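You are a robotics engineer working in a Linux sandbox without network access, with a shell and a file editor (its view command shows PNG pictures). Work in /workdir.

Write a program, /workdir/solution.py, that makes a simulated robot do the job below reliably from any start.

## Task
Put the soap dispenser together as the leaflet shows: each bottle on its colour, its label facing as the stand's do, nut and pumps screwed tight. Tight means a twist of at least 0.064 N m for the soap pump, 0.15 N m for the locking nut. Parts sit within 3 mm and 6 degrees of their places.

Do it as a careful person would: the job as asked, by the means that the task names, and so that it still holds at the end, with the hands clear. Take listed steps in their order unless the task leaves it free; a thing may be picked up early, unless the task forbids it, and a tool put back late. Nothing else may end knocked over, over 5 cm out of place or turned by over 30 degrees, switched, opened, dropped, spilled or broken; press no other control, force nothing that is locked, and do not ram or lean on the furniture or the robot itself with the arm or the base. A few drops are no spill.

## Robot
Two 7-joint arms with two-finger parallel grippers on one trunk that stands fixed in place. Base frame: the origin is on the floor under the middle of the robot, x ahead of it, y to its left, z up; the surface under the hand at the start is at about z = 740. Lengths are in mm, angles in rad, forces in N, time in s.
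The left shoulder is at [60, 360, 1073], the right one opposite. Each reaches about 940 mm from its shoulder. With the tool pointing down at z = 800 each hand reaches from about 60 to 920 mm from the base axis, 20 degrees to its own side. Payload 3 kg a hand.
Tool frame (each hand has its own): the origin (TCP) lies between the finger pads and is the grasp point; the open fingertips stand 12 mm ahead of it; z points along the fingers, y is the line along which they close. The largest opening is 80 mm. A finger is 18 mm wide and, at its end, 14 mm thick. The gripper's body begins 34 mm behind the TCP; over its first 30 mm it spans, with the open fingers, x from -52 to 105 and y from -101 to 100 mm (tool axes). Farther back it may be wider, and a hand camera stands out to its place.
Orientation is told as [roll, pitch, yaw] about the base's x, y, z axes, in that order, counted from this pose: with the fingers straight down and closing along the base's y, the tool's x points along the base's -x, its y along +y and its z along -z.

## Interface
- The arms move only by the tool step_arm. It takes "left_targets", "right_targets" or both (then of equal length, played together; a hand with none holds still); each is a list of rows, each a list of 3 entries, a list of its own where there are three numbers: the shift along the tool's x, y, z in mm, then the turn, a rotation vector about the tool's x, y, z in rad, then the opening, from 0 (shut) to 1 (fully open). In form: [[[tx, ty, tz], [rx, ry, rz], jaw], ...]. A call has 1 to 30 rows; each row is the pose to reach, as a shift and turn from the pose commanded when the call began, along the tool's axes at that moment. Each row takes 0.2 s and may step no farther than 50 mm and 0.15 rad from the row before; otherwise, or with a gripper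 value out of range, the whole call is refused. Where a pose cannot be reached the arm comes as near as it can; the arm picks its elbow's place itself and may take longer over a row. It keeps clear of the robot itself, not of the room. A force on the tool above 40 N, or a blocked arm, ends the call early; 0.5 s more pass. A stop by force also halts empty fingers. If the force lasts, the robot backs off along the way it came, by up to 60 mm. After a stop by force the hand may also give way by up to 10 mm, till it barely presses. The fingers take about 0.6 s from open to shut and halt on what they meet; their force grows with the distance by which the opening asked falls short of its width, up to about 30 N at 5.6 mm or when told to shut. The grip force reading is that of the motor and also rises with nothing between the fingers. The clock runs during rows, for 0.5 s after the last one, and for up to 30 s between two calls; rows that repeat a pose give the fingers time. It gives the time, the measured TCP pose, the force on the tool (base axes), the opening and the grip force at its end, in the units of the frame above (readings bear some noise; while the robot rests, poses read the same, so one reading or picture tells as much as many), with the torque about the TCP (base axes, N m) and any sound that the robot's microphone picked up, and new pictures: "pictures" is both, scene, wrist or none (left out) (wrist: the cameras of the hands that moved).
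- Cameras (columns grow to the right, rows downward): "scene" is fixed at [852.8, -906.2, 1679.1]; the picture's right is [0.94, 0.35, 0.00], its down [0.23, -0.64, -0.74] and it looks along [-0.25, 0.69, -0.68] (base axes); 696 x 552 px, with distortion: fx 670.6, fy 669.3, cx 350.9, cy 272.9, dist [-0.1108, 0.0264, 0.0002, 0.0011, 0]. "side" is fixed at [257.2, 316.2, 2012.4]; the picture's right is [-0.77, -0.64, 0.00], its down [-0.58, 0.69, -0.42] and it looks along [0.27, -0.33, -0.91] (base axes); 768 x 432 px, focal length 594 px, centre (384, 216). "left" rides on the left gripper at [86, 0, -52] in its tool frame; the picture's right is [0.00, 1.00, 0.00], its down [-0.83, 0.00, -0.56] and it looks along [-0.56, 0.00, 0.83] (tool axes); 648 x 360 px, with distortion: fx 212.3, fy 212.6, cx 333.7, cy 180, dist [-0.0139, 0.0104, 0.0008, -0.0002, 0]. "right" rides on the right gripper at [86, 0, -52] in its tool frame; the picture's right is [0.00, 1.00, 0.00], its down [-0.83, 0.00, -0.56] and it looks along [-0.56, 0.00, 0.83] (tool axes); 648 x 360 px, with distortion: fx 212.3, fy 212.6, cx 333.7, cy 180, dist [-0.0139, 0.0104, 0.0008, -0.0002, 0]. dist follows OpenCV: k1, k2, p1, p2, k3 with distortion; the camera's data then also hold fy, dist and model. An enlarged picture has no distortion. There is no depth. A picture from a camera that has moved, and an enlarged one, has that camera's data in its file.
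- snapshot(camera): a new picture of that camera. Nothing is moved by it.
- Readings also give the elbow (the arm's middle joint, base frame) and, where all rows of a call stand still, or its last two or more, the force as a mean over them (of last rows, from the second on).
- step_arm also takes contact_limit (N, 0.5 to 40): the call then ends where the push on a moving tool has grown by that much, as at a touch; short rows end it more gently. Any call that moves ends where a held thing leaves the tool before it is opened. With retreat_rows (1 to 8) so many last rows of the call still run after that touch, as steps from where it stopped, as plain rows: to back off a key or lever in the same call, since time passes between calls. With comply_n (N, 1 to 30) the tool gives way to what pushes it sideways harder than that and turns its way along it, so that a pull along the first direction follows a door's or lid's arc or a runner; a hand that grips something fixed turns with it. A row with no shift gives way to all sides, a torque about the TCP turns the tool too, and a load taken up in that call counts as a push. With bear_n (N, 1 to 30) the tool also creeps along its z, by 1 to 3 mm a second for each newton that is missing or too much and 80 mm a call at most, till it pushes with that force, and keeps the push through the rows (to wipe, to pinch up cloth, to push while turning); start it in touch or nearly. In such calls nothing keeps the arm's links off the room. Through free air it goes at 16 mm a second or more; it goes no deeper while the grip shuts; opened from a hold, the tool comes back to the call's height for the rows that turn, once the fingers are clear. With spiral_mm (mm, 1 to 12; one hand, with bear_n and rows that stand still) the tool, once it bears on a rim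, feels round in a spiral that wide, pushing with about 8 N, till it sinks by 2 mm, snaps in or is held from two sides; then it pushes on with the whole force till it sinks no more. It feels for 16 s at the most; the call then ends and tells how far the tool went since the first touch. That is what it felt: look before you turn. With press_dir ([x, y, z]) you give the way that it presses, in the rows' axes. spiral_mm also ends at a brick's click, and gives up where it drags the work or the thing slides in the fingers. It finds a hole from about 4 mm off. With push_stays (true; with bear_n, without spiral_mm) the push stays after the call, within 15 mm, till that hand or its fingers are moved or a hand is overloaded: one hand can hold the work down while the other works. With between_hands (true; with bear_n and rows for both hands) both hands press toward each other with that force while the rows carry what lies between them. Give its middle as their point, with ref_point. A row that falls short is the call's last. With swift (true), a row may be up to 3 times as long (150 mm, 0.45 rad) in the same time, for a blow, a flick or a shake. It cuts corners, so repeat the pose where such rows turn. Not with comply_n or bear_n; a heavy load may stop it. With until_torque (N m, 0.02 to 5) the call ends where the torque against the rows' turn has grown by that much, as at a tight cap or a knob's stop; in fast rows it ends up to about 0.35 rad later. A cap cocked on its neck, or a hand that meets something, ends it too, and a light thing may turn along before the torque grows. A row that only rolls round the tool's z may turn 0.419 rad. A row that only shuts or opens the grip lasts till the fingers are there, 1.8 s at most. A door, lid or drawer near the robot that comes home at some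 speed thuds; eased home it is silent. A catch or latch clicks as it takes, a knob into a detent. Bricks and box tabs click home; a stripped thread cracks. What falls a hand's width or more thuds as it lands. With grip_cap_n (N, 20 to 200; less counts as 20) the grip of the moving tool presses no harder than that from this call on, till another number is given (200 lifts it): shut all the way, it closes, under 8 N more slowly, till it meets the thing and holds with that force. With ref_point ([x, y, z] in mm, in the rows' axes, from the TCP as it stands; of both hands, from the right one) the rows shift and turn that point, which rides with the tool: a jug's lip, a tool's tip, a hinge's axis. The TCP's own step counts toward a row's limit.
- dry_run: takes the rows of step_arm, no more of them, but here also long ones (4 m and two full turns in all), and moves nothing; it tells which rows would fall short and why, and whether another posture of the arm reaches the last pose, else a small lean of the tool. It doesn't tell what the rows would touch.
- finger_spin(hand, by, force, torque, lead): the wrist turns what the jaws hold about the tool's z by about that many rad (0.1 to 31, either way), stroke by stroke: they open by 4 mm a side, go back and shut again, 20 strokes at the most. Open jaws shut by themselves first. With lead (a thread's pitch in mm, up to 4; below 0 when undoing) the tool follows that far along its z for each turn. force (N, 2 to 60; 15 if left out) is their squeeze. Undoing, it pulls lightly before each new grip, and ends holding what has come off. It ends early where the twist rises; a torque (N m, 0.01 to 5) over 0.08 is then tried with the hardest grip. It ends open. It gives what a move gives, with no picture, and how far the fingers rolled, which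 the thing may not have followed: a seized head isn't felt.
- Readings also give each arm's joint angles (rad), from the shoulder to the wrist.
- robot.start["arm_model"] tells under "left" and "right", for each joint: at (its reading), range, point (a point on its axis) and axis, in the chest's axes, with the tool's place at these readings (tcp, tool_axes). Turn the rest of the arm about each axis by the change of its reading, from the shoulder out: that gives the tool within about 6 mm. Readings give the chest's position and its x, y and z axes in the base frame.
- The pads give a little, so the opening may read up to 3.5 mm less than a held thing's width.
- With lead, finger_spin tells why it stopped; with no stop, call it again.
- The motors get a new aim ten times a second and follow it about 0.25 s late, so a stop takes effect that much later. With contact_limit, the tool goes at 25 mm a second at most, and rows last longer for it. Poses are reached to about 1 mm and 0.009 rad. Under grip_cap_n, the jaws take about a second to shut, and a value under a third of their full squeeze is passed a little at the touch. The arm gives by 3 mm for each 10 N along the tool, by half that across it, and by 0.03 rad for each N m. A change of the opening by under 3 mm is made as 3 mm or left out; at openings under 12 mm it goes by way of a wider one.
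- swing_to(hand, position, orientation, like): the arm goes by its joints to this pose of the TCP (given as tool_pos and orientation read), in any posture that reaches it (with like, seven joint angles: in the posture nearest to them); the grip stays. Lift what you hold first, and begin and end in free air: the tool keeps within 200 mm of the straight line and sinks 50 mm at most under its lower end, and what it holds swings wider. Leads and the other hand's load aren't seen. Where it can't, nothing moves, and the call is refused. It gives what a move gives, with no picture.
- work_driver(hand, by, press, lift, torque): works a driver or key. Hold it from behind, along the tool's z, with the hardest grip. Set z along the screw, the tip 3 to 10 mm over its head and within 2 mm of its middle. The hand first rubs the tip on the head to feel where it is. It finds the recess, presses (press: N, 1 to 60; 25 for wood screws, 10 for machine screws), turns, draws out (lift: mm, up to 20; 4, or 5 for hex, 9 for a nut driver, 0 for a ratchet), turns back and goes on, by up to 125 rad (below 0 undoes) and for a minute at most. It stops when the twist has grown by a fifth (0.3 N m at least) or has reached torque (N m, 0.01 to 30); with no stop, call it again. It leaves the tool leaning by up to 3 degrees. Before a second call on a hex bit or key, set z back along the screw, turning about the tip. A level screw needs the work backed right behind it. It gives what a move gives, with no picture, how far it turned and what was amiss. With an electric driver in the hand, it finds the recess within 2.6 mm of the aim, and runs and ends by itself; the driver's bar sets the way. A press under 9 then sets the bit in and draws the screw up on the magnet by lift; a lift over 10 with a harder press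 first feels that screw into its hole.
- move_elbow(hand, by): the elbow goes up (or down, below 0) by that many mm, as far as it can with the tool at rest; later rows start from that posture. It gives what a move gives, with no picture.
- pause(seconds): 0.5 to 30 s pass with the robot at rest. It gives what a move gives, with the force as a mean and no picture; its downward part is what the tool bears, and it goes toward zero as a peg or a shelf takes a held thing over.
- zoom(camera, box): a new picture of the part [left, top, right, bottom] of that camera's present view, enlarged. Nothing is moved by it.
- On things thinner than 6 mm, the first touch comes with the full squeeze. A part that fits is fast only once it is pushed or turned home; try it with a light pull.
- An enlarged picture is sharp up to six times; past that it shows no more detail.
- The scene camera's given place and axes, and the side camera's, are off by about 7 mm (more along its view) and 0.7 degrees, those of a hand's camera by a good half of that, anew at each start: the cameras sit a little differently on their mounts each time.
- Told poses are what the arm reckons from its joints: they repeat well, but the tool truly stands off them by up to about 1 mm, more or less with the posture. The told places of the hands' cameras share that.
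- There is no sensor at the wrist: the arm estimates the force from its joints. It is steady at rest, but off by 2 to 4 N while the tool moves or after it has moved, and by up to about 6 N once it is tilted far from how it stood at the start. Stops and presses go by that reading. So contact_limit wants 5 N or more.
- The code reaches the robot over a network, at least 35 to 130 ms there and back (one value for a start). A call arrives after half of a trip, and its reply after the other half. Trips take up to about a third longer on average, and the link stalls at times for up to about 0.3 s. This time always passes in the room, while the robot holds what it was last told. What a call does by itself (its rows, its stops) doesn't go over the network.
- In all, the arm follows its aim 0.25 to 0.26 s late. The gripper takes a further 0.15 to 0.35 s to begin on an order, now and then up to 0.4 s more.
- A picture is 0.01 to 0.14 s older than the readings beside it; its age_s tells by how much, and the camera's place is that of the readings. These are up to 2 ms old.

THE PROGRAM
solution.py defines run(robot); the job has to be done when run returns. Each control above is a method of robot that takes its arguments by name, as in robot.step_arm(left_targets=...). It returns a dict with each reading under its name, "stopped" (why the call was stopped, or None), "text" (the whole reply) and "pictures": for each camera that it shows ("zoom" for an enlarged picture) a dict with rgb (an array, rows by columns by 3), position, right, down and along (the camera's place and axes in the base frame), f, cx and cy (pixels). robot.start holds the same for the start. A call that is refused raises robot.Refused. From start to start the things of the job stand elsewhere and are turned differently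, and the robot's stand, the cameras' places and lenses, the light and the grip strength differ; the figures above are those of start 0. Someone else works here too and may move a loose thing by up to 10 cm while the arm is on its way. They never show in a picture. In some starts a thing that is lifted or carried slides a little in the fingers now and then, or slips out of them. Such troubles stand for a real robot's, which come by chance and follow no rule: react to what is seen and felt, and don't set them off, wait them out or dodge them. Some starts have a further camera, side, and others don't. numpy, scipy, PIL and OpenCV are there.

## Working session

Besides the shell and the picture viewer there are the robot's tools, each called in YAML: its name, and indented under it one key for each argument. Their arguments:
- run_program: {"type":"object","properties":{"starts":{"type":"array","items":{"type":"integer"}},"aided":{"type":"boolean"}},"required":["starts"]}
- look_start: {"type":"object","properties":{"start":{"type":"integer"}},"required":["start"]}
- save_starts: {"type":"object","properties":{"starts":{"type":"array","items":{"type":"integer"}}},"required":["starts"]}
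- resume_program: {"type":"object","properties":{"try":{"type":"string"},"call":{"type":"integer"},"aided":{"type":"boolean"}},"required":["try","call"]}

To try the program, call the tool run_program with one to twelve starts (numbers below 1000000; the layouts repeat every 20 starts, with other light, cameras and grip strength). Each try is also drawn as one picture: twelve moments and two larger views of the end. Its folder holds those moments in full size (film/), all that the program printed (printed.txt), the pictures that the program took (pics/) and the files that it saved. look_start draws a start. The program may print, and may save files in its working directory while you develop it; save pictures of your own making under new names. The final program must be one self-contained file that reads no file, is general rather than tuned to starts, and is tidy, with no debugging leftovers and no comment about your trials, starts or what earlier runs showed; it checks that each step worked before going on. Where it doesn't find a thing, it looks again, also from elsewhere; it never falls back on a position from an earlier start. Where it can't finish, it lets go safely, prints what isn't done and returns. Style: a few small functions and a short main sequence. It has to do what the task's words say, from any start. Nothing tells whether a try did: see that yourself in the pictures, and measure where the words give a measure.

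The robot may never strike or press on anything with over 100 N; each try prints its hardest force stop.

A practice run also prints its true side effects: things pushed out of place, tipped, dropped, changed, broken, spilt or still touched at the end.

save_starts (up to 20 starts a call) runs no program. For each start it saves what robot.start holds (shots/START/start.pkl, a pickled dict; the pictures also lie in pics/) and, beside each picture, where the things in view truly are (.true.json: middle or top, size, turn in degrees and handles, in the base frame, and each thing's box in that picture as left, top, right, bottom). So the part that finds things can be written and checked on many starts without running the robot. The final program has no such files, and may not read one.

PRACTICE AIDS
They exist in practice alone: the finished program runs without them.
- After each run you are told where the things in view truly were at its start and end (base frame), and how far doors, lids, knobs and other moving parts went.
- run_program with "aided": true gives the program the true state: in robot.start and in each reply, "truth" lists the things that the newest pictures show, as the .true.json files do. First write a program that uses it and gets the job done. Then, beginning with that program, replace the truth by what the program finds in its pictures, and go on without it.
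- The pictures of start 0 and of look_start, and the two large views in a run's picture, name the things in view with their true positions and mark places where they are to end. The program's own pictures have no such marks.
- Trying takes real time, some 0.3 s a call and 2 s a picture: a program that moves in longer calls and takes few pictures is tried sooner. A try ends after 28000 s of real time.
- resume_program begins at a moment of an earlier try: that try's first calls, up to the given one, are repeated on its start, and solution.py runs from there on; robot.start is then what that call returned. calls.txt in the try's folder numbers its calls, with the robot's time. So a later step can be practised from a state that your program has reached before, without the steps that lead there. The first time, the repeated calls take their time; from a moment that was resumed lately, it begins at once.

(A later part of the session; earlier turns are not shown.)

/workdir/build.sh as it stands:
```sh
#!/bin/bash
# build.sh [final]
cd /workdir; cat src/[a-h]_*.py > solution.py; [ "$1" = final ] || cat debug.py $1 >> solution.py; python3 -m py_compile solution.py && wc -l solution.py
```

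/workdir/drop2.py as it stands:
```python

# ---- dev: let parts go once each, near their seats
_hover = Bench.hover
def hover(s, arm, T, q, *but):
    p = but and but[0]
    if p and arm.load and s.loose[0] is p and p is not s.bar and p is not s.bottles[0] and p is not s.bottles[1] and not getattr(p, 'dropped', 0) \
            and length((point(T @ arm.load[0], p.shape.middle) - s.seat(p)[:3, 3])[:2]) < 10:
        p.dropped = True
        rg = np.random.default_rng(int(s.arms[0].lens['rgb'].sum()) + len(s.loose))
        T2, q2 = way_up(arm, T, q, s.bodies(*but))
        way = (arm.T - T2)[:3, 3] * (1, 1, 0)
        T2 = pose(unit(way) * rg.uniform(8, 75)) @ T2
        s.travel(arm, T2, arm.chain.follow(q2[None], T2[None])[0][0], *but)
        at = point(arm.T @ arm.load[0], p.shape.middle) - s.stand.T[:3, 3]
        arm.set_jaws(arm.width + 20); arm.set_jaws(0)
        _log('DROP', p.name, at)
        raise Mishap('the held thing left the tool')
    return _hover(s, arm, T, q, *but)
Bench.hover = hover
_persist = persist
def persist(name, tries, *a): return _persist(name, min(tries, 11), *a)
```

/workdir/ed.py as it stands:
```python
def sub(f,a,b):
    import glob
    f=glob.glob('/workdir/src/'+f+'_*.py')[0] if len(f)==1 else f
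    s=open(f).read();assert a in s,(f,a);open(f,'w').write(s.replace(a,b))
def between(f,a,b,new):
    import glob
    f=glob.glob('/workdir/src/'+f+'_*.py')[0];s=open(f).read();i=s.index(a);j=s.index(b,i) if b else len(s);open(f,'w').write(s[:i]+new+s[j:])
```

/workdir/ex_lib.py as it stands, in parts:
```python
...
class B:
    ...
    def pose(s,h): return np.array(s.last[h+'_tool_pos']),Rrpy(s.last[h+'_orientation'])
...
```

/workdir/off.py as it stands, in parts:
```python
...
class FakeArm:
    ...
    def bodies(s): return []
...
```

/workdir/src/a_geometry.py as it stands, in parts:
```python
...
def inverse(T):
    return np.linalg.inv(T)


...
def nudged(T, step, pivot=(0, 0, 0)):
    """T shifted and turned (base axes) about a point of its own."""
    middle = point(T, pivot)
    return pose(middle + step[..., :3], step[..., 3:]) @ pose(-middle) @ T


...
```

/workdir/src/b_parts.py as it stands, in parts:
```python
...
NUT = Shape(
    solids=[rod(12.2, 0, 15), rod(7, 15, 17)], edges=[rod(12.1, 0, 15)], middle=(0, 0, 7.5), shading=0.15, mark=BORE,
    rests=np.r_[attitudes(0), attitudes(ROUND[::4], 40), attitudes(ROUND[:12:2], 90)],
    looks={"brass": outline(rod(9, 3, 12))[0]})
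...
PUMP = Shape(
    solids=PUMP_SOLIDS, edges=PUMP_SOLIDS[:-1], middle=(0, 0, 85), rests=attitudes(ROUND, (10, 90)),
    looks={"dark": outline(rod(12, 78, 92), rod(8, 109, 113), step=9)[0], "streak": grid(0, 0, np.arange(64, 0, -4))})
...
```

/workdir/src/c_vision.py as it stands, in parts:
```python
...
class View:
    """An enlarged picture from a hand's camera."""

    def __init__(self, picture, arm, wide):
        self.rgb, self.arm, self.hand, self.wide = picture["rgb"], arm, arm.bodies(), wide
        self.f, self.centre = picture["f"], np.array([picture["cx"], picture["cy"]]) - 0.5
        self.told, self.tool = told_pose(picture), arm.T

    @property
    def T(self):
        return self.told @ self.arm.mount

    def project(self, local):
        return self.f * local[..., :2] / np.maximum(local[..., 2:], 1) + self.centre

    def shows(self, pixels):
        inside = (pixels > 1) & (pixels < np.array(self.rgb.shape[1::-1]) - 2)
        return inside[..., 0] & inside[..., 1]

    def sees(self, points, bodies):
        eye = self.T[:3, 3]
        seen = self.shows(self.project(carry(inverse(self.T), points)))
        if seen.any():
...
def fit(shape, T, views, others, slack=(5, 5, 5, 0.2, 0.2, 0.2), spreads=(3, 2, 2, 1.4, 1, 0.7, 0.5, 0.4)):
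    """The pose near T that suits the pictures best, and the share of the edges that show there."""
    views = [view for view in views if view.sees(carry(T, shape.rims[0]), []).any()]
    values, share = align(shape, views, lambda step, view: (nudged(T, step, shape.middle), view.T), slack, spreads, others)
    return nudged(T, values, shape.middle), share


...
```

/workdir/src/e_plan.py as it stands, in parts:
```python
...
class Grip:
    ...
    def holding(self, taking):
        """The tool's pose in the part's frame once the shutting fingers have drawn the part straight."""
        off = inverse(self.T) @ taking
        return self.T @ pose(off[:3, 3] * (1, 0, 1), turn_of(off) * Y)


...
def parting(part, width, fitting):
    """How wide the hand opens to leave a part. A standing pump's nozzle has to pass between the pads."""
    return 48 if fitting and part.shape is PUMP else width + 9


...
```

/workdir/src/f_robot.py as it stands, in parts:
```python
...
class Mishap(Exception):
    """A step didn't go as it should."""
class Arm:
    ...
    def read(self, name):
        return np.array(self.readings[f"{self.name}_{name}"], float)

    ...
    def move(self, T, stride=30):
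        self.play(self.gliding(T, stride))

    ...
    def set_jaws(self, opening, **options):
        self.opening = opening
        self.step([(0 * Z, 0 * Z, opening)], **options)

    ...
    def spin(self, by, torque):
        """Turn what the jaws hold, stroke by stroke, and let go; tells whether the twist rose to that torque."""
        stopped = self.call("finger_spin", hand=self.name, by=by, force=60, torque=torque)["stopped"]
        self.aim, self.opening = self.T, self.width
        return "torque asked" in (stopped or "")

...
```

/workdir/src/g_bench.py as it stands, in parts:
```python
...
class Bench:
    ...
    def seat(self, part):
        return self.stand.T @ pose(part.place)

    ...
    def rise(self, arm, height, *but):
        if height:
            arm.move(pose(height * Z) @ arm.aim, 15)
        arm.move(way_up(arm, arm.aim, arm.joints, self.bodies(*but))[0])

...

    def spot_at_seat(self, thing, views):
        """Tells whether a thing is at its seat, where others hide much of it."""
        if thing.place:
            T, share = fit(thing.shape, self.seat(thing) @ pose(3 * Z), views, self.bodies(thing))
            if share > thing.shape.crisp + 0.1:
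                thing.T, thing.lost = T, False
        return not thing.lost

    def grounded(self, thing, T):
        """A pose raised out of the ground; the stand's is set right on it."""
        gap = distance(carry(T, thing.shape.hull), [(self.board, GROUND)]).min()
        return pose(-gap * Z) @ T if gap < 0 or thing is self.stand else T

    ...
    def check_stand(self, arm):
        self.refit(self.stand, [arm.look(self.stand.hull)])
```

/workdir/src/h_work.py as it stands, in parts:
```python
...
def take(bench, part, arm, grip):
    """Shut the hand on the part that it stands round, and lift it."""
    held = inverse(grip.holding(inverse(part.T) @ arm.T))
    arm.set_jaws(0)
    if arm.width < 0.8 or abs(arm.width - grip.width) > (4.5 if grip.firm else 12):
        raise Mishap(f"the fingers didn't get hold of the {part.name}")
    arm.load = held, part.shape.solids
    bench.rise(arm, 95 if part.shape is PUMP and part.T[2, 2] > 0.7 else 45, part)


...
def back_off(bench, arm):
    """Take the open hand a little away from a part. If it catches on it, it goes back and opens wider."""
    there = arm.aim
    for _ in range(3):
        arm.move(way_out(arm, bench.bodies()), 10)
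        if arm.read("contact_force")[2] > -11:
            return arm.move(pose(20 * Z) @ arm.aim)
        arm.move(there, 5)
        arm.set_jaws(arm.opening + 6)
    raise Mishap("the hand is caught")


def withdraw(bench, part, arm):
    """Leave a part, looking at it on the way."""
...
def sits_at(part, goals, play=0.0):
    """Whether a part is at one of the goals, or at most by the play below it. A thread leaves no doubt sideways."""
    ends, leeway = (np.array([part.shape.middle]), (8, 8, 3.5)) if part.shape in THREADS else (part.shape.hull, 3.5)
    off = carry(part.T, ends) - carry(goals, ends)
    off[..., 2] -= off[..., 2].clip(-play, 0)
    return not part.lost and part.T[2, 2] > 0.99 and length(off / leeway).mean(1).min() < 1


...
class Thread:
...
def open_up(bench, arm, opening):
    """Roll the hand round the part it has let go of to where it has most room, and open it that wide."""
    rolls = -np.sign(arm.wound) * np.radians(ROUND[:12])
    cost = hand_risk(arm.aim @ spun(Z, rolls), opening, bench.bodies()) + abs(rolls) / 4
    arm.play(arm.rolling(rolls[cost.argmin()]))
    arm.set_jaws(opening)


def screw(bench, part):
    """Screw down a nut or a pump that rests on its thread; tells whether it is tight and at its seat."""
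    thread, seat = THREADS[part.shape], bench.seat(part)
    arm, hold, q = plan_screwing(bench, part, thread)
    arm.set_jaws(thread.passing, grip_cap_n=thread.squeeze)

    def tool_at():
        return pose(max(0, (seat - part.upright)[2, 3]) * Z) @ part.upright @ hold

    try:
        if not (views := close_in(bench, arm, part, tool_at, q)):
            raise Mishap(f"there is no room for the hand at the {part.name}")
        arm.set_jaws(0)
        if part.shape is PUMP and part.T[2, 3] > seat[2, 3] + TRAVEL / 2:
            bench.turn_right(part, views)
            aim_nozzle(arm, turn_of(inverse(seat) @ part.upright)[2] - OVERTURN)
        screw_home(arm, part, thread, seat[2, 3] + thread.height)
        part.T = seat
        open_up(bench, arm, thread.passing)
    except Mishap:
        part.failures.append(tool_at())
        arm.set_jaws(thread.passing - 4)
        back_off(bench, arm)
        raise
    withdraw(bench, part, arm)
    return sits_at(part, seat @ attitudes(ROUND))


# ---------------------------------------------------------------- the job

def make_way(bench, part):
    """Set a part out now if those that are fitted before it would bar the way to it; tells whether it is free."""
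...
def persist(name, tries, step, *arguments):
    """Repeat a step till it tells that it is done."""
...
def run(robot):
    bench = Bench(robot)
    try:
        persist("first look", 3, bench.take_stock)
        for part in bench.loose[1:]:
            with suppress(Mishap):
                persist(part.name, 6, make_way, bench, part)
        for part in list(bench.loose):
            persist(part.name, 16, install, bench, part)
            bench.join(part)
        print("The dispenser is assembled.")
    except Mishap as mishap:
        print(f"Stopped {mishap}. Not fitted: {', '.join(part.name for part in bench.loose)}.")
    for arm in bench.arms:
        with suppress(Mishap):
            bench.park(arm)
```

```bash
cd /workdir && cat > e.py <<'E'
from ed import *
sub('c','''    """The pose near T that suits the pictures best, and the share of the edges that show there."""''',
'''    """The pose near T that suits the pictures best, and the share of the edges that show there. Round edges tell no spin."""''')
sub('c','''    return nudged(T, values, shape.middle), share
''','''    if shape in (NUT, PUMP):
        values[3:] -= values[3:] @ T[:3, 2] * T[:3, 2]
    return nudged(T, values, shape.middle), share
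''')
sub('f','''    @property
    def wound(self):''','''    @property
    def caught(self):
        """Whether more than a part's weight pulls the hand down."""
        return self.read("contact_force")[2] < -11

    @property
    def wound(self):''')
between('g','    def spot_at_seat','    def grounded','''    def spot_at_seat(self, thing, views):
        """Tells whether a thing is at a free seat for its kind, where others hide much of it; that becomes its place."""
        for owner in [part for part in self.loose if part.shape is thing.shape and part.place]:
            T, share = fit(thing.shape, self.seat(owner) @ pose(3 * Z), views, self.bodies(thing))
            if share > thing.shape.crisp + 0.1:
                thing.T, thing.lost, thing.place, owner.place = T, False, owner.place, thing.place
                break
        return not thing.lost

''')
sub('h','''    """Shut the hand on the part that it stands round, and lift it."""
    held = inverse(grip.holding(inverse(part.T) @ arm.T))''','''    """Shut the hand on the part that it stands round, and lift it unless it holds on to the stand."""
    there, held = arm.aim, inverse(grip.holding(inverse(part.T) @ arm.T))''')
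sub('h','''    arm.load = held, part.shape.solids
    bench.rise(arm, 95 if part.shape is PUMP and part.T[2, 2] > 0.7 else 45, part)
''','''    arm.move(pose(9 * Z) @ there, 10)
    if arm.caught:
        arm.move(there, 5)
        arm.set_jaws(parting(part, arm.width, True))
        bench.stand.lost = True
        raise Mishap(f"the {part.name} is stuck")
    arm.load = held, part.shape.solids
    bench.rise(arm, 86 if part.shape is PUMP and part.T[2, 2] > 0.7 else 36, part)
''')
sub('h','''        if arm.read("contact_force")[2] > -11:''','''        if not arm.caught:''')
between('h','''        part.T = seat
        open_up''','''

# ---------------------------------------------------------------- the job''','''        bench.stand.T = pose((arm.T - seat)[:3, 3] * (1, 1, 0)) @ bench.stand.T     # it slides along with the hand
        part.T = bench.seat(part)
        open_up(bench, arm, thread.passing)
        withdraw(bench, part, arm)
        bench.check_stand(arm)
    except Mishap:
        part.failures.append(tool_at())
        arm.set_jaws(thread.passing - 4)
        back_off(bench, arm)
        bench.stand.lost = True
        raise
    return sits_at(part, bench.seat(part)[None])
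''')
sub('h','persist(part.name, 16,','persist(part.name, 24,')
E
python3 e.py && grep -n "def screw(" -A36 src/h_work.py
grep -H "refit check_stand" runs/03[1-4]*/log.txt | grep -E "share 0\.[0-3]" | cut -c1-200 | tr -s ' '
```

```text
310:def screw(bench, part):
311-    """Screw down a nut or a pump that rests on its thread; tells whether it is tight and at its seat."""
312-    thread, seat = THREADS[part.shape], bench.seat(part)
313-    arm, hold, q = plan_screwing(bench, part, thread)
314-    arm.set_jaws(thread.passing, grip_cap_n=thread.squeeze)
315-
316-    def tool_at():
317-        return pose(max(0, (seat - part.upright)[2, 3]) * Z) @ part.upright @ hold
318-
319-    try:
320-        if not (views := close_in(bench, arm, part, tool_at, q)):
321-            raise Mishap(f"there is no room for the hand at the {part.name}")
322-        arm.set_jaws(0)
323-        if part.shape is PUMP and part.T[2, 3] > seat[2, 3] + TRAVEL / 2:
324-            bench.turn_right(part, views)
325-            aim_nozzle(arm, turn_of(inverse(seat) @ part.upright)[2] - OVERTURN)
326-        screw_home(arm, part, thread, seat[2, 3] + thread.height)
327-        bench.stand.T = pose((arm.T - seat)[:3, 3] * (1, 1, 0)) @ bench.stand.T     # it slides along with the hand
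328-        part.T = bench.seat(part)
329-        open_up(bench, arm, thread.passing)
330-        withdraw(bench, part, arm)
331-        bench.check_stand(arm)
332-    except Mishap:
333-        part.failures.append(tool_at())
334-        arm.set_jaws(thread.passing - 4)
335-        back_off(bench, arm)
336-        bench.stand.lost = True
337-        raise
338-    return sits_at(part, bench.seat(part)[None])
339-
340-
341-# ---------------------------------------------------------------- the job
342-
343-def make_way(bench, part):
344-    """Set a part out now if those that are fitted before it would bar the way to it; tells whether it is free."""
345-    bench.find_lost()
346-    earlier = bench.loose[:bench.loose.index(part)]
runs/031_start59/log.txt:200 refit check_stand stand v [85] share 0.3 [706.3 60.8 761.6] tilt0 yaw1 d[-0.8 -0.1 -0. ] r[-0. -0. 0.1] 
runs/031_start66/log.txt:427 refit check_stand stand v [119] share 0.0 [655.7 11. 761.6] tilt0 yaw-0 d[0. 0. 0.] r[ 0. -0. 0.] 
runs/031_start67/log.txt:626 refit check_stand stand v [178] share 0.38 [703.9 110.4 762.4] tilt0 yaw0 d[0. 0. 0.] r[-0. 0. -0.] 
runs/033_start71/log.txt:561 refit check_stand stand v [154] share 0.25 [655.7 110.7 761.6] tilt0 yaw0 d[0. 0. 0.] r[ 0. 0. -0.] TRUE [655.0, 110.0, 813.0] y-90 t0
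runs/034_start13/log.txt:771 refit check_stand stand v [194] share 0.34 [655.6 60.9 761.6] tilt0 yaw0 d[0. 0. 0.] r[-0. -0. 0.] TRUE [655.0, 60.0, 813.0] y-90 t0
runs/034_start17/log.txt:765 refit check_stand stand v [201] share 0.34 [654.7 11.3 761.6] tilt0 yaw0 d[0. 0. 0.] r[ 0. -0. -0.] TRUE [655.0, 10.0, 813.0] y-90 t0
runs/034_start17/log.txt:1162 refit check_stand stand v [305] share 0.39 [655. 9.7 761.6] tilt0 yaw0 d[0. 0. 0.] r[-0. 0. -0.] TRUE [655.0, 10.0, 813.0] y-90 t0
runs/034_start5/log.txt:929 refit check_stand stand v [224] share 0.35 [654.4 10.6 761.6] tilt0 yaw-0 d[0. 0. 0.] r[0. 0. 0.] TRUE [655.0, 10.0, 813.0] y-90 t0
```

```bash
cd /workdir && timeout 550 python3 mock.py 0 1 2 3 4 5 6 7 2>&1 | cut -c1-250; ./build.sh drop2.py; rm -rf bak/src_035; cp -r src bak/src_035; df -h /workdir | tail -1
```

```text
0 ye:l42/0 bl:l42/35 bl:l42/0 gr:l42/0 ba:r52/0 nu:r24/3| pu:r30/0| pu:r41/30 pu:r30/45| pu:r41/30 pu:r30/45|  sim659 pics113 cpu12
1 gr:l42/6* ye:l42/0 bl:l42/35 bl:l42/0 gr:l42/45 gr:l42/0 ba:l52/0 nu:l24/2| pu:l30/25| pu:r30/25 pu:r30/45| pu:r41/15 pu:r30/35|  sim739 pics125 cpu17
2 nu:l24/20 pu:r45/1 ye:l42/0 bl:l42/25 bl:l42/0 gr:l42/0 ba:l52/0 nu:r24/0| pu:l30/45| pu:r13/0 pu:r30/45| pu:r30/45|  sim765 pics119 cpu16
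3 ye:r42/0 bl:r42/0 gr:l42/0 ba:r52/0 nu:r24/2| pu:r30/25| pu:l30/0 pu:l30/25| pu:l41/15 pu:r30/45|  sim668 pics107 cpu14
4 ye:l42/0 bl:l42/0 gr:l42/0 ba:r52/0 nu:r24/20| pu:l30/25 pu:l30/25| pu:r41/30 pu:r30/45| pu:r41/1 pu:r30/45|  sim688 pics113 cpu17
5 ye:l42/26 bl:l42/0 gr:l42/0 ba:l52/0 nu:l24/0| pu:l30/15 pu:l30/45| pu:r41/0 pu:r30/45| pu:r41/30 pu:r30/35|  sim674 pics113 cpu16
6 ye:r42/0 bl:r42/15 bl:r42/0 gr:l42/0 ba:r52/0 nu:l24/36| pu:r30/16| pu:r30/5| pu:r30/16|  sim630 pics101 cpu12
7 ye:l42/0 bl:l42/0 gr:l42/0 ba:l52/0 nu:l24/5| pu:l30/20| pu:l5/3 pu:r30/45| pu:r41/30 pu:r30/45|  sim662 pics107 cpu13
1739 solution.py
/dev/vda        252G  1.9G   80G   3% /
```

run_program:
  starts: [22,9,4,1,2,7,8,11,12,14,15,19]
  aided: true

```text
start 22: the program ran to its end; ended at 1364 s after 853 calls; force stops 1, the hardest at 40 N; side effects: none; picture: runs/035_start22/film.png
truly, at the start (base frame, mm): yellow dispenser bottle middle [647.0, 180.0, 811.0], turned 117.0 degrees; blue dispenser bottle middle [776.0, 494.0, 761.0], turned 11.0 degrees; green dispenser bottle middle [837.0, 266.0, 811.0], turned 103.0 degrees; locking bar middle [631.0, -21.0, 758.0], turned -92.0 degrees; soap pump middle [748.0, -182.0, 753.0], turned -1.0 degrees; soap pump middle [750.0, -46.0, 764.0], turned 77.0 degrees; soap pump middle [819.0, -207.0, 753.0], turned -93.0 degrees; locking nut middle [827.0, 103.0, 759.0], turned -127.0 degrees; dispenser work board middle [725.0, 110.0, 784.0], turned -90.0 degrees; dispenser stand middle [755.0, 110.0, 813.0], turned -90.0 degrees
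truly, at the end (base frame, mm): yellow dispenser bottle middle [755.0, 172.0, 821.0], turned -91.0 degrees; blue dispenser bottle middle [755.0, 110.0, 821.0], turned -92.0 degrees; green dispenser bottle middle [755.0, 48.0, 821.0], turned -90.0 degrees; locking bar middle [755.0, 110.0, 857.0], turned -90.0 degrees; soap pump middle [858.0, 103.0, 765.0], turned -72.0 degrees; soap pump middle [752.0, 172.0, 850.0], turned -91.0 degrees; soap pump middle [752.0, 110.0, 850.0], turned -91.0 degrees; locking nut middle [755.0, -8.0, 873.0], turned -60.0 degrees
Stopped at the pump: the hand can't get at the pump. Not fitted: pump.
t 1364.1 calls 853 mishaps 15

start 9: the program ran to its end; ended at 1222 s after 854 calls; force stops 0; side effects: none; picture: runs/035_start9/film.png
truly, at the start (base frame, mm): yellow dispenser bottle middle [388.0, 152.0, 761.0], turned 104.0 degrees; blue dispenser bottle middle [670.0, 309.0, 811.0], turned 50.0 degrees; green dispenser bottle middle [697.0, 239.0, 811.0], turned -30.0 degrees; locking bar middle [535.0, 60.0, 758.0], turned -90.0 degrees; soap pump middle [657.0, -334.0, 753.0], turned -105.0 degrees; soap pump middle [569.0, -330.0, 753.0], turned -112.0 degrees; soap pump middle [780.0, 121.0, 756.0], turned 7.0 degrees; locking nut middle [464.0, -166.0, 752.0], turned -84.0 degrees; dispenser work board middle [625.0, 60.0, 784.0], turned -90.0 degrees; dispenser stand middle [655.0, 60.0, 813.0], turned -90.0 degrees
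truly, at the end (base frame, mm): yellow dispenser bottle middle [655.0, 122.0, 821.0], turned -91.0 degrees; blue dispenser bottle middle [654.0, 60.0, 821.0], turned -92.0 degrees; green dispenser bottle middle [654.0, -2.0, 821.0], turned -92.0 degrees; locking bar middle [655.0, 61.0, 857.0], turned -90.0 degrees; soap pump middle [651.0, 60.0, 850.0], turned -85.0 degrees; soap pump middle [651.0, 122.0, 850.0], turned -92.0 degrees; soap pump middle [651.0, -2.0, 850.0], turned -89.0 degrees; locking nut middle [654.0, -58.0, 873.0], turned -20.0 degrees
truly, parts that move: iron heat dial turns from 0 (shut) to 270 (open) degrees: 0 at the start, 0 to 0 on the way, 0 at the end
The dispenser is assembled.
t 1222.3 calls 854 mishaps 9

start 4: the program ran to its end; ended at 1434 s after 975 calls; force stops 0; side effects: none; picture: runs/035_start4/film.png
truly, at the start (base frame, mm): yellow dispenser bottle middle [659.0, 220.0, 811.0], turned 171.0 degrees; blue dispenser bottle middle [657.0, 152.0, 811.0], turned -110.0 degrees; green dispenser bottle middle [748.0, 226.0, 811.0], turned -83.0 degrees; locking bar middle [535.0, -40.0, 758.0], turned -90.0 degrees; soap pump middle [482.0, -263.0, 764.0], turned 99.0 degrees; soap pump middle [696.0, -211.0, 764.0], turned 89.0 degrees; soap pump middle [725.0, -323.0, 754.0], turned 39.0 degrees; locking nut middle [642.0, -323.0, 759.0], turned -112.0 degrees; dispenser work board middle [625.0, -40.0, 784.0], turned -90.0 degrees; dispenser stand middle [655.0, -40.0, 813.0], turned -90.0 degrees
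truly, at the end (base frame, mm): yellow dispenser bottle middle [655.0, 22.0, 821.0], turned -92.0 degrees; blue dispenser bottle middle [655.0, -40.0, 821.0], turned -92.0 degrees; green dispenser bottle middle [654.0, -102.0, 821.0], turned -92.0 degrees; locking bar middle [656.0, -39.0, 857.0], turned -90.0 degrees; soap pump middle [651.0, 22.0, 850.0], turned -90.0 degrees; soap pump middle [655.0, -106.0, 850.0], turned 4.0 degrees; soap pump middle [651.0, -40.0, 850.0], turned -93.0 degrees; locking nut middle [654.0, -158.0, 873.0], turned 140.0 degrees
The dispenser is assembled.
t 1433.7 calls 974 mishaps 9

start 1: the program ran to its end; ended at 1430 s after 970 calls; force stops 0; side effects: none; picture: runs/035_start1/film.png
truly, at the start (base frame, mm): yellow dispenser bottle middle [754.0, 143.0, 811.0], turned 128.0 degrees; blue dispenser bottle middle [696.0, 482.0, 761.0], turned -168.0 degrees; green dispenser bottle middle [875.0, 344.0, 763.0], turned -107.0 degrees; locking bar middle [535.0, 110.0, 758.0], turned -90.0 degrees; soap pump middle [762.0, -188.0, 764.0], turned -160.0 degrees; soap pump middle [617.0, -182.0, 764.0], turned -119.0 degrees; soap pump middle [400.0, -48.0, 753.0], turned 35.0 degrees; locking nut middle [482.0, -172.0, 759.0], turned -168.0 degrees; dispenser stand middle [655.0, 110.0, 813.0], turned -90.0 degrees; dispenser work board middle [625.0, 110.0, 784.0], turned -90.0 degrees
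truly, at the end (base frame, mm): yellow dispenser bottle middle [655.0, 172.0, 821.0], turned -92.0 degrees; blue dispenser bottle middle [655.0, 110.0, 821.0], turned -92.0 degrees; green dispenser bottle middle [654.0, 48.0, 821.0], turned -92.0 degrees; locking bar middle [654.0, 111.0, 857.0], turned -91.0 degrees; soap pump middle [651.0, 110.0, 850.0], turned -91.0 degrees; soap pump middle [651.0, 48.0, 850.0], turned -97.0 degrees; soap pump middle [651.0, 172.0, 850.0], turned -89.0 degrees; locking nut middle [654.0, -8.0, 873.0], turned -130.0 degrees
truly, parts that move: iron heat dial turns from 0 (shut) to 270 (open) degrees: 0 at the start, 0 to 0 on the way, 0 at the end
The dispenser is assembled.
t 1429.8 calls 969 mishaps 7

start 2: the program ran to its end; ended at 2013 s after 1390 calls; force stops 0; side effects: none; picture: runs/035_start2/film.png
truly, at the start (base frame, mm): yellow dispenser bottle middle [647.0, 180.0, 811.0], turned 117.0 degrees; blue dispenser bottle middle [776.0, 494.0, 761.0], turned 11.0 degrees; green dispenser bottle middle [837.0, 266.0, 811.0], turned 103.0 degrees; locking bar middle [631.0, -21.0, 758.0], turned -92.0 degrees; soap pump middle [748.0, -182.0, 753.0], turned -1.0 degrees; soap pump middle [750.0, -46.0, 764.0], turned 77.0 degrees; soap pump middle [819.0, -207.0, 753.0], turned -93.0 degrees; locking nut middle [827.0, 103.0, 759.0], turned -127.0 degrees; dispenser stand middle [755.0, 110.0, 813.0], turned -90.0 degrees; dispenser work board middle [725.0, 110.0, 784.0], turned -90.0 degrees
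truly, at the end (base frame, mm): yellow dispenser bottle middle [755.0, 172.0, 821.0], turned -92.0 degrees; blue dispenser bottle middle [755.0, 110.0, 821.0], turned -92.0 degrees; green dispenser bottle middle [755.0, 48.0, 821.0], turned -89.0 degrees; locking bar middle [755.0, 111.0, 857.0], turned -90.0 degrees; soap pump middle [900.0, -17.0, 753.0], turned -172.0 degrees; soap pump middle [752.0, 172.0, 850.0], turned -94.0 degrees; soap pump middle [752.0, 110.0, 850.0], turned -91.0 degrees; locking nut middle [755.0, -8.0, 873.0], turned -107.0 degrees
Stopped at the pump: the hand can't get at the pump. Not fitted: pump.
t 2012.5 calls 1390 mishaps 20

start 7: the program ran to its end; ended at 1191 s after 843 calls; force stops 0; side effects: none; picture: runs/035_start7/film.png
truly, at the start (base frame, mm): yellow dispenser bottle middle [638.0, 361.0, 811.0], turned 51.0 degrees; blue dispenser bottle middle [815.0, 396.0, 811.0], turned -38.0 degrees; green dispenser bottle middle [526.0, 337.0, 811.0], turned 47.0 degrees; locking bar middle [585.0, 110.0, 758.0], turned -90.0 degrees; soap pump middle [772.0, -81.0, 812.0], turned 166.0 degrees; soap pump middle [489.0, 3.0, 752.0], turned 157.0 degrees; soap pump middle [747.0, -171.0, 764.0], turned -103.0 degrees; locking nut middle [790.0, 13.0, 759.0], turned -172.0 degrees; dispenser stand middle [705.0, 110.0, 813.0], turned -90.0 degrees; dispenser work board middle [675.0, 110.0, 784.0], turned -90.0 degrees
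truly, at the end (base frame, mm): yellow dispenser bottle middle [705.0, 172.0, 821.0], turned -92.0 degrees; blue dispenser bottle middle [705.0, 110.0, 821.0], turned -92.0 degrees; green dispenser bottle middle [705.0, 48.0, 821.0], turned -92.0 degrees; locking bar middle [706.0, 110.0, 857.0], turned -90.0 degrees; soap pump middle [702.0, 172.0, 850.0], turned -92.0 degrees; soap pump middle [702.0, 110.0, 850.0], turned -94.0 degrees; soap pump middle [702.0, 48.0, 850.0], turned -93.0 degrees; locking nut middle [705.0, -8.0, 873.0], turned -97.0 degrees
truly, parts that move: iron heat dial turns from 0 (shut) to 270 (open) degrees: 0 at the start, 0 to 0 on the way, 0 at the end
The dispenser is assembled.
t 1190.8 calls 843 mishaps 8

start 8: the program ran to its end; ended at 1094 s after 763 calls; force stops 0; side effects: none; picture: runs/035_start8/film.png
truly, at the start (base frame, mm): yellow dispenser bottle middle [561.0, 248.0, 811.0], turned -1.0 degrees; blue dispenser bottle middle [671.0, 241.0, 811.0], turned 94.0 degrees; green dispenser bottle middle [521.0, 180.0, 811.0], turned 112.0 degrees; locking bar middle [506.0, -82.0, 758.0], turned 116.0 degrees; soap pump middle [812.0, -142.0, 754.0], turned 57.0 degrees; soap pump middle [581.0, -328.0, 764.0], turned 110.0 degrees; soap pump middle [629.0, -238.0, 812.0], turned 11.0 degrees; locking nut middle [788.0, -283.0, 748.0], turned 49.0 degrees; dispenser work board middle [625.0, -40.0, 784.0], turned -90.0 degrees; dispenser stand middle [655.0, -40.0, 813.0], turned -90.0 degrees; soap dispenser leaflet middle [899.0, 71.0, 873.0], turned -91.0 degrees
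truly, at the end (base frame, mm): yellow dispenser bottle middle [655.0, 22.0, 821.0], turned -91.0 degrees; blue dispenser bottle middle [656.0, -40.0, 821.0], turned -90.0 degrees; green dispenser bottle middle [656.0, -102.0, 821.0], turned -90.0 degrees; locking bar middle [656.0, -40.0, 857.0], turned 90.0 degrees; soap pump middle [407.0, -6.0, 755.0], turned -14.0 degrees; soap pump middle [800.0, 45.0, 754.0], turned 2.0 degrees; soap pump middle [652.0, 22.0, 850.0], turned -91.0 degrees; locking nut middle [656.0, -158.0, 873.0], turned -119.0 degrees
truly, parts that move: iron heat dial turns from 0 (shut) to 270 (open) degrees: 0 at the start, 0 to 0 on the way, 0 at the end
Stopped at the pump: the hand met something on its way to the pump. Not fitted: pump, pump.
t 1094.3 calls 763 mishaps 14

start 11: the program ran to its end; ended at 730 s after 526 calls; force stops 0; side effects: none; picture: runs/035_start11/film.png
truly, at the start (base frame, mm): yellow dispenser bottle middle [592.0, 375.0, 811.0], turned -6.0 degrees; blue dispenser bottle middle [750.0, 497.0, 761.0], turned 139.0 degrees; green dispenser bottle middle [751.0, 237.0, 811.0], turned -96.0 degrees; locking bar middle [505.0, 136.0, 758.0], turned -113.0 degrees; soap pump middle [484.0, -29.0, 764.0], turned 44.0 degrees; soap pump middle [753.0, 59.0, 764.0], turned 163.0 degrees; soap pump middle [757.0, -80.0, 774.0], turned -4.0 degrees; locking nut middle [665.0, -149.0, 759.0], turned -154.0 degrees; dispenser work board middle [625.0, 110.0, 784.0], turned -90.0 degrees; dispenser stand middle [655.0, 110.0, 813.0], turned -90.0 degrees; soap dispenser leaflet middle [904.0, 45.0, 873.0], turned -90.0 degrees
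truly, at the end (base frame, mm): yellow dispenser bottle middle [655.0, 171.0, 821.0], turned -90.0 degrees; blue dispenser bottle middle [655.0, 109.0, 821.0], turned -90.0 degrees; green dispenser bottle middle [655.0, 49.0, 821.0], turned -90.0 degrees; locking bar middle [655.0, 109.0, 857.0], turned -90.0 degrees; soap pump middle [398.0, 32.0, 753.0], turned 44.0 degrees; soap pump middle [389.0, -213.0, 753.0], turned 104.0 degrees; soap pump middle [574.0, -321.0, 753.0], turned -25.0 degrees; locking nut middle [675.0, -44.0, 759.0], turned 81.0 degrees
truly, parts that move: iron heat dial turns from 0 (shut) to 270 (open) degrees: 0 at the start, 0 to 0 on the way, 0 at the end
Stopped at the locking nut: the fingers didn't get hold of the locking nut. Not fitted: locking nut, pump, pump, pump.
t 730.5 calls 526 mishaps 8

start 12: the program ran to its end; ended at 1718 s after 1038 calls; force stops 0; side effects: none; picture: runs/035_start12/film.png
truly, at the start (base frame, mm): yellow dispenser bottle middle [534.0, 193.0, 811.0], turned -152.0 degrees; blue dispenser bottle middle [810.0, 17.0, 811.0], turned 99.0 degrees; green dispenser bottle middle [680.0, 235.0, 811.0], turned -169.0 degrees; locking bar middle [585.0, -40.0, 758.0], turned -90.0 degrees; soap pump middle [534.0, -292.0, 764.0], turned 173.0 degrees; soap pump middle [710.0, -228.0, 766.0], turned 104.0 degrees; soap pump middle [637.0, -317.0, 764.0], turned -118.0 degrees; locking nut middle [703.0, -303.0, 759.0], turned -149.0 degrees; dispenser stand middle [705.0, -40.0, 813.0], turned -90.0 degrees; dispenser work board middle [675.0, -40.0, 784.0], turned -90.0 degrees
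truly, at the end (base frame, mm): yellow dispenser bottle middle [705.0, 22.0, 821.0], turned -92.0 degrees; blue dispenser bottle middle [705.0, -40.0, 821.0], turned -92.0 degrees; green dispenser bottle middle [704.0, -102.0, 821.0], turned -90.0 degrees; locking bar middle [705.0, -39.0, 857.0], turned -90.0 degrees; soap pump middle [701.0, 22.0, 850.0], turned -92.0 degrees; soap pump middle [854.0, 21.0, 757.0], turned 179.0 degrees; soap pump middle [701.0, -40.0, 850.0], turned -91.0 degrees; locking nut middle [704.0, -158.0, 873.0], turned 144.0 degrees
truly, parts that move: iron heat dial turns from 0 (shut) to 270 (open) degrees: 0 at the start, 0 to 0 on the way, 0 at the end
Stopped at the pump: the hand can't get at the pump. Not fitted: pump.
t 1718.0 calls 1037 mishaps 18

start 14: the program ran to its end; ended at 1066 s after 740 calls; force stops 0; side effects: none; picture: runs/035_start14/film.png
truly, at the start (base frame, mm): yellow dispenser bottle middle [591.0, 304.0, 811.0], turned 89.0 degrees; blue dispenser bottle middle [555.0, 232.0, 811.0], turned -115.0 degrees; green dispenser bottle middle [765.0, 340.0, 811.0], turned 131.0 degrees; locking bar middle [561.0, 23.0, 758.0], turned 93.0 degrees; soap pump middle [754.0, -245.0, 754.0], turned 92.0 degrees; soap pump middle [642.0, -198.0, 764.0], turned 63.0 degrees; soap pump middle [735.0, -47.0, 762.0], turned 73.0 degrees; locking nut middle [481.0, -31.0, 759.0], turned 175.0 degrees; dispenser stand middle [655.0, 60.0, 813.0], turned -90.0 degrees; dispenser work board middle [625.0, 60.0, 784.0], turned -90.0 degrees; soap dispenser leaflet middle [899.0, 39.0, 873.0], turned -91.0 degrees
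truly, at the end (base frame, mm): yellow dispenser bottle middle [655.0, 122.0, 821.0], turned -92.0 degrees; blue dispenser bottle middle [655.0, 60.0, 821.0], turned -92.0 degrees; green dispenser bottle middle [655.0, -2.0, 821.0], turned -92.0 degrees; locking bar middle [656.0, 60.0, 857.0], turned 90.0 degrees; soap pump middle [652.0, 121.0, 850.0], turned -84.0 degrees; soap pump middle [652.0, 60.0, 850.0], turned -91.0 degrees; soap pump middle [652.0, -3.0, 850.0], turned -86.0 degrees; locking nut middle [655.0, -58.0, 873.0], turned 99.0 degrees
truly, parts that move: iron heat dial turns from 0 (shut) to 270 (open) degrees: 0 at the start, 0 to 0 on the way, 0 at the end
The dispenser is assembled.
t 1066.4 calls 740 mishaps 6

start 15: the program ran to its end; ended at 802 s after 526 calls; force stops 0; side effects: none; picture: runs/035_start15/film.png
truly, at the start (base frame, mm): yellow dispenser bottle middle [721.0, 252.0, 811.0], turned -37.0 degrees; blue dispenser bottle middle [750.0, 147.0, 811.0], turned -108.0 degrees; green dispenser bottle middle [658.0, 387.0, 761.0], turned 82.0 degrees; locking bar middle [550.0, 31.0, 758.0], turned 101.0 degrees; soap pump middle [664.0, -332.0, 753.0], turned 76.0 degrees; soap pump middle [782.0, -273.0, 754.0], turned -17.0 degrees; soap pump middle [585.0, -258.0, 764.0], turned 86.0 degrees; locking nut middle [462.0, -269.0, 753.0], turned -79.0 degrees; dispenser work board middle [625.0, 10.0, 784.0], turned -90.0 degrees; dispenser stand middle [655.0, 10.0, 813.0], turned -90.0 degrees; soap dispenser leaflet middle [894.0, 87.0, 873.0], turned -88.0 degrees
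truly, at the end (base frame, mm): yellow dispenser bottle middle [655.0, 71.0, 821.0], turned -90.0 degrees; blue dispenser bottle middle [655.0, 10.0, 821.0], turned -90.0 degrees; green dispenser bottle middle [655.0, -51.0, 821.0], turned -90.0 degrees; locking bar middle [656.0, 11.0, 857.0], turned 90.0 degrees; soap pump middle [614.0, -413.0, 753.0], turned 47.0 degrees; soap pump middle [404.0, 237.0, 753.0], turned 40.0 degrees; soap pump middle [411.0, -16.0, 753.0], turned 177.0 degrees; locking nut middle [651.0, -137.0, 759.0], turned -19.0 degrees
truly, parts that move: iron heat dial turns from 0 (shut) to 270 (open) degrees: 0 at the start, 0 to 0 on the way, 0 at the end
Stopped at the locking nut: the hand met something on its way to the locking nut. Not fitted: locking nut, pump, pump, pump.
t 802.0 calls 526 mishaps 4

start 19: the program ran to its end; ended at 1518 s after 1041 calls; force stops 0; side effects: none; picture: runs/035_start19/film.png
truly, at the start (base frame, mm): yellow dispenser bottle middle [418.0, 240.0, 761.0], turned 79.0 degrees; blue dispenser bottle middle [553.0, 297.0, 811.0], turned -177.0 degrees; green dispenser bottle middle [671.0, 323.0, 811.0], turned 161.0 degrees; locking bar middle [585.0, 60.0, 758.0], turned -90.0 degrees; soap pump middle [505.0, -220.0, 755.0], turned -148.0 degrees; soap pump middle [689.0, -190.0, 765.0], turned 88.0 degrees; soap pump middle [768.0, 48.0, 764.0], turned 165.0 degrees; locking nut middle [648.0, -243.0, 752.0], turned -11.0 degrees; dispenser work board middle [675.0, 60.0, 784.0], turned -90.0 degrees; dispenser stand middle [705.0, 60.0, 813.0], turned -90.0 degrees
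truly, at the end (base frame, mm): yellow dispenser bottle middle [705.0, 122.0, 821.0], turned -92.0 degrees; blue dispenser bottle middle [705.0, 60.0, 821.0], turned -92.0 degrees; green dispenser bottle middle [705.0, -2.0, 821.0], turned -92.0 degrees; locking bar middle [704.0, 61.0, 857.0], turned -90.0 degrees; soap pump middle [702.0, 122.0, 850.0], turned -89.0 degrees; soap pump middle [702.0, -2.0, 850.0], turned -92.0 degrees; soap pump middle [702.0, 60.0, 850.0], turned -89.0 degrees; locking nut middle [705.0, -58.0, 874.0], turned -87.0 degrees
The dispenser is assembled.
t 1518.2 calls 1041 mishaps 11
```

```bash
cd /workdir && cat > ev.sh <<'E'
#!/bin/bash
# ev.sh run_start t0 [t1]
awk -v a=$2 -v b=${3:-99999} '$1>=a && $1<=b' runs/$1/log.txt | grep -v "  \. " | grep -E "plan|MISHAP|DROP|spot|atseat|REFUSED" | grep -v "None$" | tr -s ' ' | sed 's/locking //; s/cpu [0-9.]*//; s/\[ /[/g; s/ \]/]/g; s/; the commanded.*//' | cut -c1-150
E
chmod +x ev.sh; for s in 8 11 15; do echo == $s; t=$(grep DROP runs/035_start$s/log.txt | tail -1 | cut -d' ' -f1); ./ev.sh 035_start$s $t; done
```

```text
== 8
784 DROP pump [-1.6 -32.1 269.]
784 MISHAP the held thing left the tool
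803 spot pump True 0.57 [790.5 42.8 757.3] tilt81 yaw-60 
803 plan pump stage 37  left w45 tilt19>15 off[-4.5 2.5 -2.3 3. 2.6 3.2] cost 17.9 to [415.7 -0.2 755.] tilt90 yaw-130
827 MISHAP the hand met something on its way to the pump
846 spot pump True 0.51 [790.2 42.6 756.5] tilt80 yaw-69 
846 plan pump stage 37  left w48 tilt11>0 off[1.8 -2.9 -1. 1.4 0.2 -3.9] cost 22.3 to [415.7 -0.2 755.] tilt90 yaw-160
864 MISHAP the fingers didn't get hold of the pump
880 spot pump True 0.4 [795.1 25.1 755.] tilt90 yaw171 
880 plan pump stage 37  left w48 tilt9>0 off[-0.4 7.2 -3. 8. -3. 5.3] cost 44.7 to [415.7 -20.2 754.7] tilt90 yaw-161
896 plan pump stage 37  left w48 tilt7>0 off[1.3 9. -3. 7.8 -1.5 7.] cost 45.6 to [415.7 -20.2 754.7] tilt90 yaw-160
908 MISHAP the fingers didn't get hold of the pump
919 spot pump True 0.23 [797.1 21.7 755.] tilt90 yaw-164 
919 plan pump stage 37  left w45 tilt6>0 off[0.2 3.8 -3. 3.7 -4.4 -3.1] cost 40.7 to [415.7 -20.2 755.] tilt90 yaw-167
936 MISHAP the fingers didn't get hold of the pump
948 spot pump True 0.33 [798.4 17.6 754.9] tilt90 yaw4 
948 plan pump stage 37  right w48 tilt30>30 off[0. 0. 0. 0. 0. 0.] cost 14.5 to [415.7 -0.2 754.9] tilt90 yaw-4
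963 MISHAP the pump isn't where it was
975 spot pump True 0.45 [838.6 -164.2 755.8] tilt90 yaw58 
975 plan pump stage 37  right w45 tilt28>30 off[0.7 -1.4 -0.7 -4.5 1.5 -1.4] cost 11.9 to [415.7 19.8 754.9] tilt90 yaw-16
1011 plan pump push 0  right wP way[15. 26.] open12 cost 15.8 from [798.4 17.6 754.9] tilt90 yaw-179
1034 MISHAP the hand met something on its way to the pump
1052 spot pump True 0.33 [798.2 17.4 754.9] tilt90 yaw2 
1052 plan pump push 0  right wP way[15. 26.] open21 cost 17.1 from [798.2 17.4 754.9] tilt90 yaw-180
1085 MISHAP the hand met something on its way to the pump
1090 MISHAP at the pump: the hand met something on its way to the pump
== 11
453 DROP nut [0.7 -129.4 195.1]
453 MISHAP the held thing left the tool
472 spot nut True 0.38 [662. -45.3 761.7] tilt3 yaw0 
472 plan pump stage 36  left w30 tilt0>0 off[0. 0. 0. 0. 0. 0.] cost 5.1 to [415.6 9.9 755.] tilt90 yaw-136
517 plan nut push 0  right wP way[30. 0.] open18 cost 10.3 from [662. -45.3 761.7] tilt177 yaw0
561 spot nut True 0.5 [678.6 -45.5 762.4] tilt6 yaw-0 
561 plan nut stage 48  right w24 tilt13>8 off[-3.6 -8.4 -0.9 -6.5 2.7 -4.4] cost 17.6 to [415.3 229.9 749.5] tilt180 yaw30
578 plan nut stage 48  right w24 tilt9>0 off[1.5 -9. -1.2 -8. 0.2 4.3] cost 14.6 to [415.3 229.9 749.5] tilt180 yaw-0
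591 MISHAP the fingers didn't get hold of the nut
611 spot nut True 0.49 [678.7 -45.5 762.6] tilt6 yaw-0 
611 plan nut stage 48  right w24 tilt13>8 off[0.1 -9. -0.4 -5.6 2.7 5.7] cost 22.4 to [415.3 229.9 749.5] tilt180 yaw0
627 plan nut stage 48  right w24 tilt10>0 off[-0.5 -9. 0.7 -7.4 -1.6 -5.2] cost 24.0 to [415.3 229.9 749.5] tilt180 yaw30
640 MISHAP the fingers didn't get hold of the nut
660 spot nut True 0.5 [677.5 -44.9 762.7] tilt6 yaw-0 
660 plan nut stage 48  right w24 tilt13>8 off[-1.6 -8.8 -0.1 -6.9 1.3 -2.2] cost 28.7 to [415.3 229.9 749.5] tilt180 yaw30
676 plan nut stage 48  right w24 tilt13>8 off[-3.3 -9. 0.1 -8. 1.2 6.2] cost 33.4 to [415.3 229.9 749.5] tilt180 yaw-0
689 MISHAP the fingers didn't get hold of the nut
709 spot nut True 0.47 [675.7 -44.1 762.7] tilt5 yaw-0 
709 plan nut stage 48  right w24 tilt13>8 off[4.9 -7.1 -0.7 -8. 4.8 1.] cost 38.5 to [415.3 229.9 749.5] tilt180 yaw30
726 MISHAP at the nut: the fingers didn't get hold of the locking nut
== 15
339 DROP nut [-37.2 -147.3 192.1]
339 MISHAP the held thing left the tool
364 spot nut True 0.53 [617.1 -138.1 759.] tilt4 yaw0 
364 plan pump stage 37  right w41 tilt15>15 off[0. 0. 0. 0. 0. 0.] cost 9.8 to [415.5 10.4 755.] tilt90 yaw-3
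402 plan pump stage 46  right w30 tilt1>0 off[0. 0. 0. 0. 0. 0.] cost 4.8 to [635. -429.8 755.] tilt90 yaw47
437 plan nut push 0  right wP way[30. 0.] open3 cost 10.4 from [617.1 -138.1 759.] tilt4 yaw0
486 spot nut True 0.54 [645. -135.6 759.6] tilt7 yaw0 
486 plan pump stage 41  right w30 tilt33>35 off[0. 0. 0. 0. 0. 0.] cost 7.9 to [415.8 210.4 754.7] tilt90 yaw-138
530 plan nut push 0  right wP way[30. 0.] open9 cost 11.4 from [645. -135.6 759.6] tilt7 yaw0
552 MISHAP the hand met something on its way to the nut
571 spot nut True 0.52 [645.2 -135.8 758.5] tilt2 yaw-0 
571 plan nut push 0  right wP way[30. 0.] open23 cost 18.9 from [645.2 -135.8 758.5] tilt2 yaw-0
618 spot nut True 0.55 [662. -135.8 758.9] tilt4 yaw-0 
618 plan nut push 0  right wP way[30. 0.] open23 cost 21.7 from [662. -135.8 758.9] tilt4 yaw-0
664 spot nut True 0.56 [674.7 -136. 759.2] tilt5 yaw0 
664 plan nut push 0  right wP way[-30. 0.] open6 cost 11.4 from [674.7 -136. 759.2] tilt5 yaw0
716 spot nut True 0.55 [648. -135.7 758.7] tilt3 yaw0 
716 plan nut push 0  right wP way[-30. 0.] open19 cost 16.8 from [648. -135.7 758.7] tilt3 yaw0
762 spot nut True 0.53 [629.8 -135.5 759.5] tilt7 yaw0 
762 plan nut push 0  right wP way[30. 0.] open21 cost 13.6 from [629.8 -135.5 759.5] tilt7 yaw0
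800 MISHAP at the nut: the hand met something on its way to the locking nut
```

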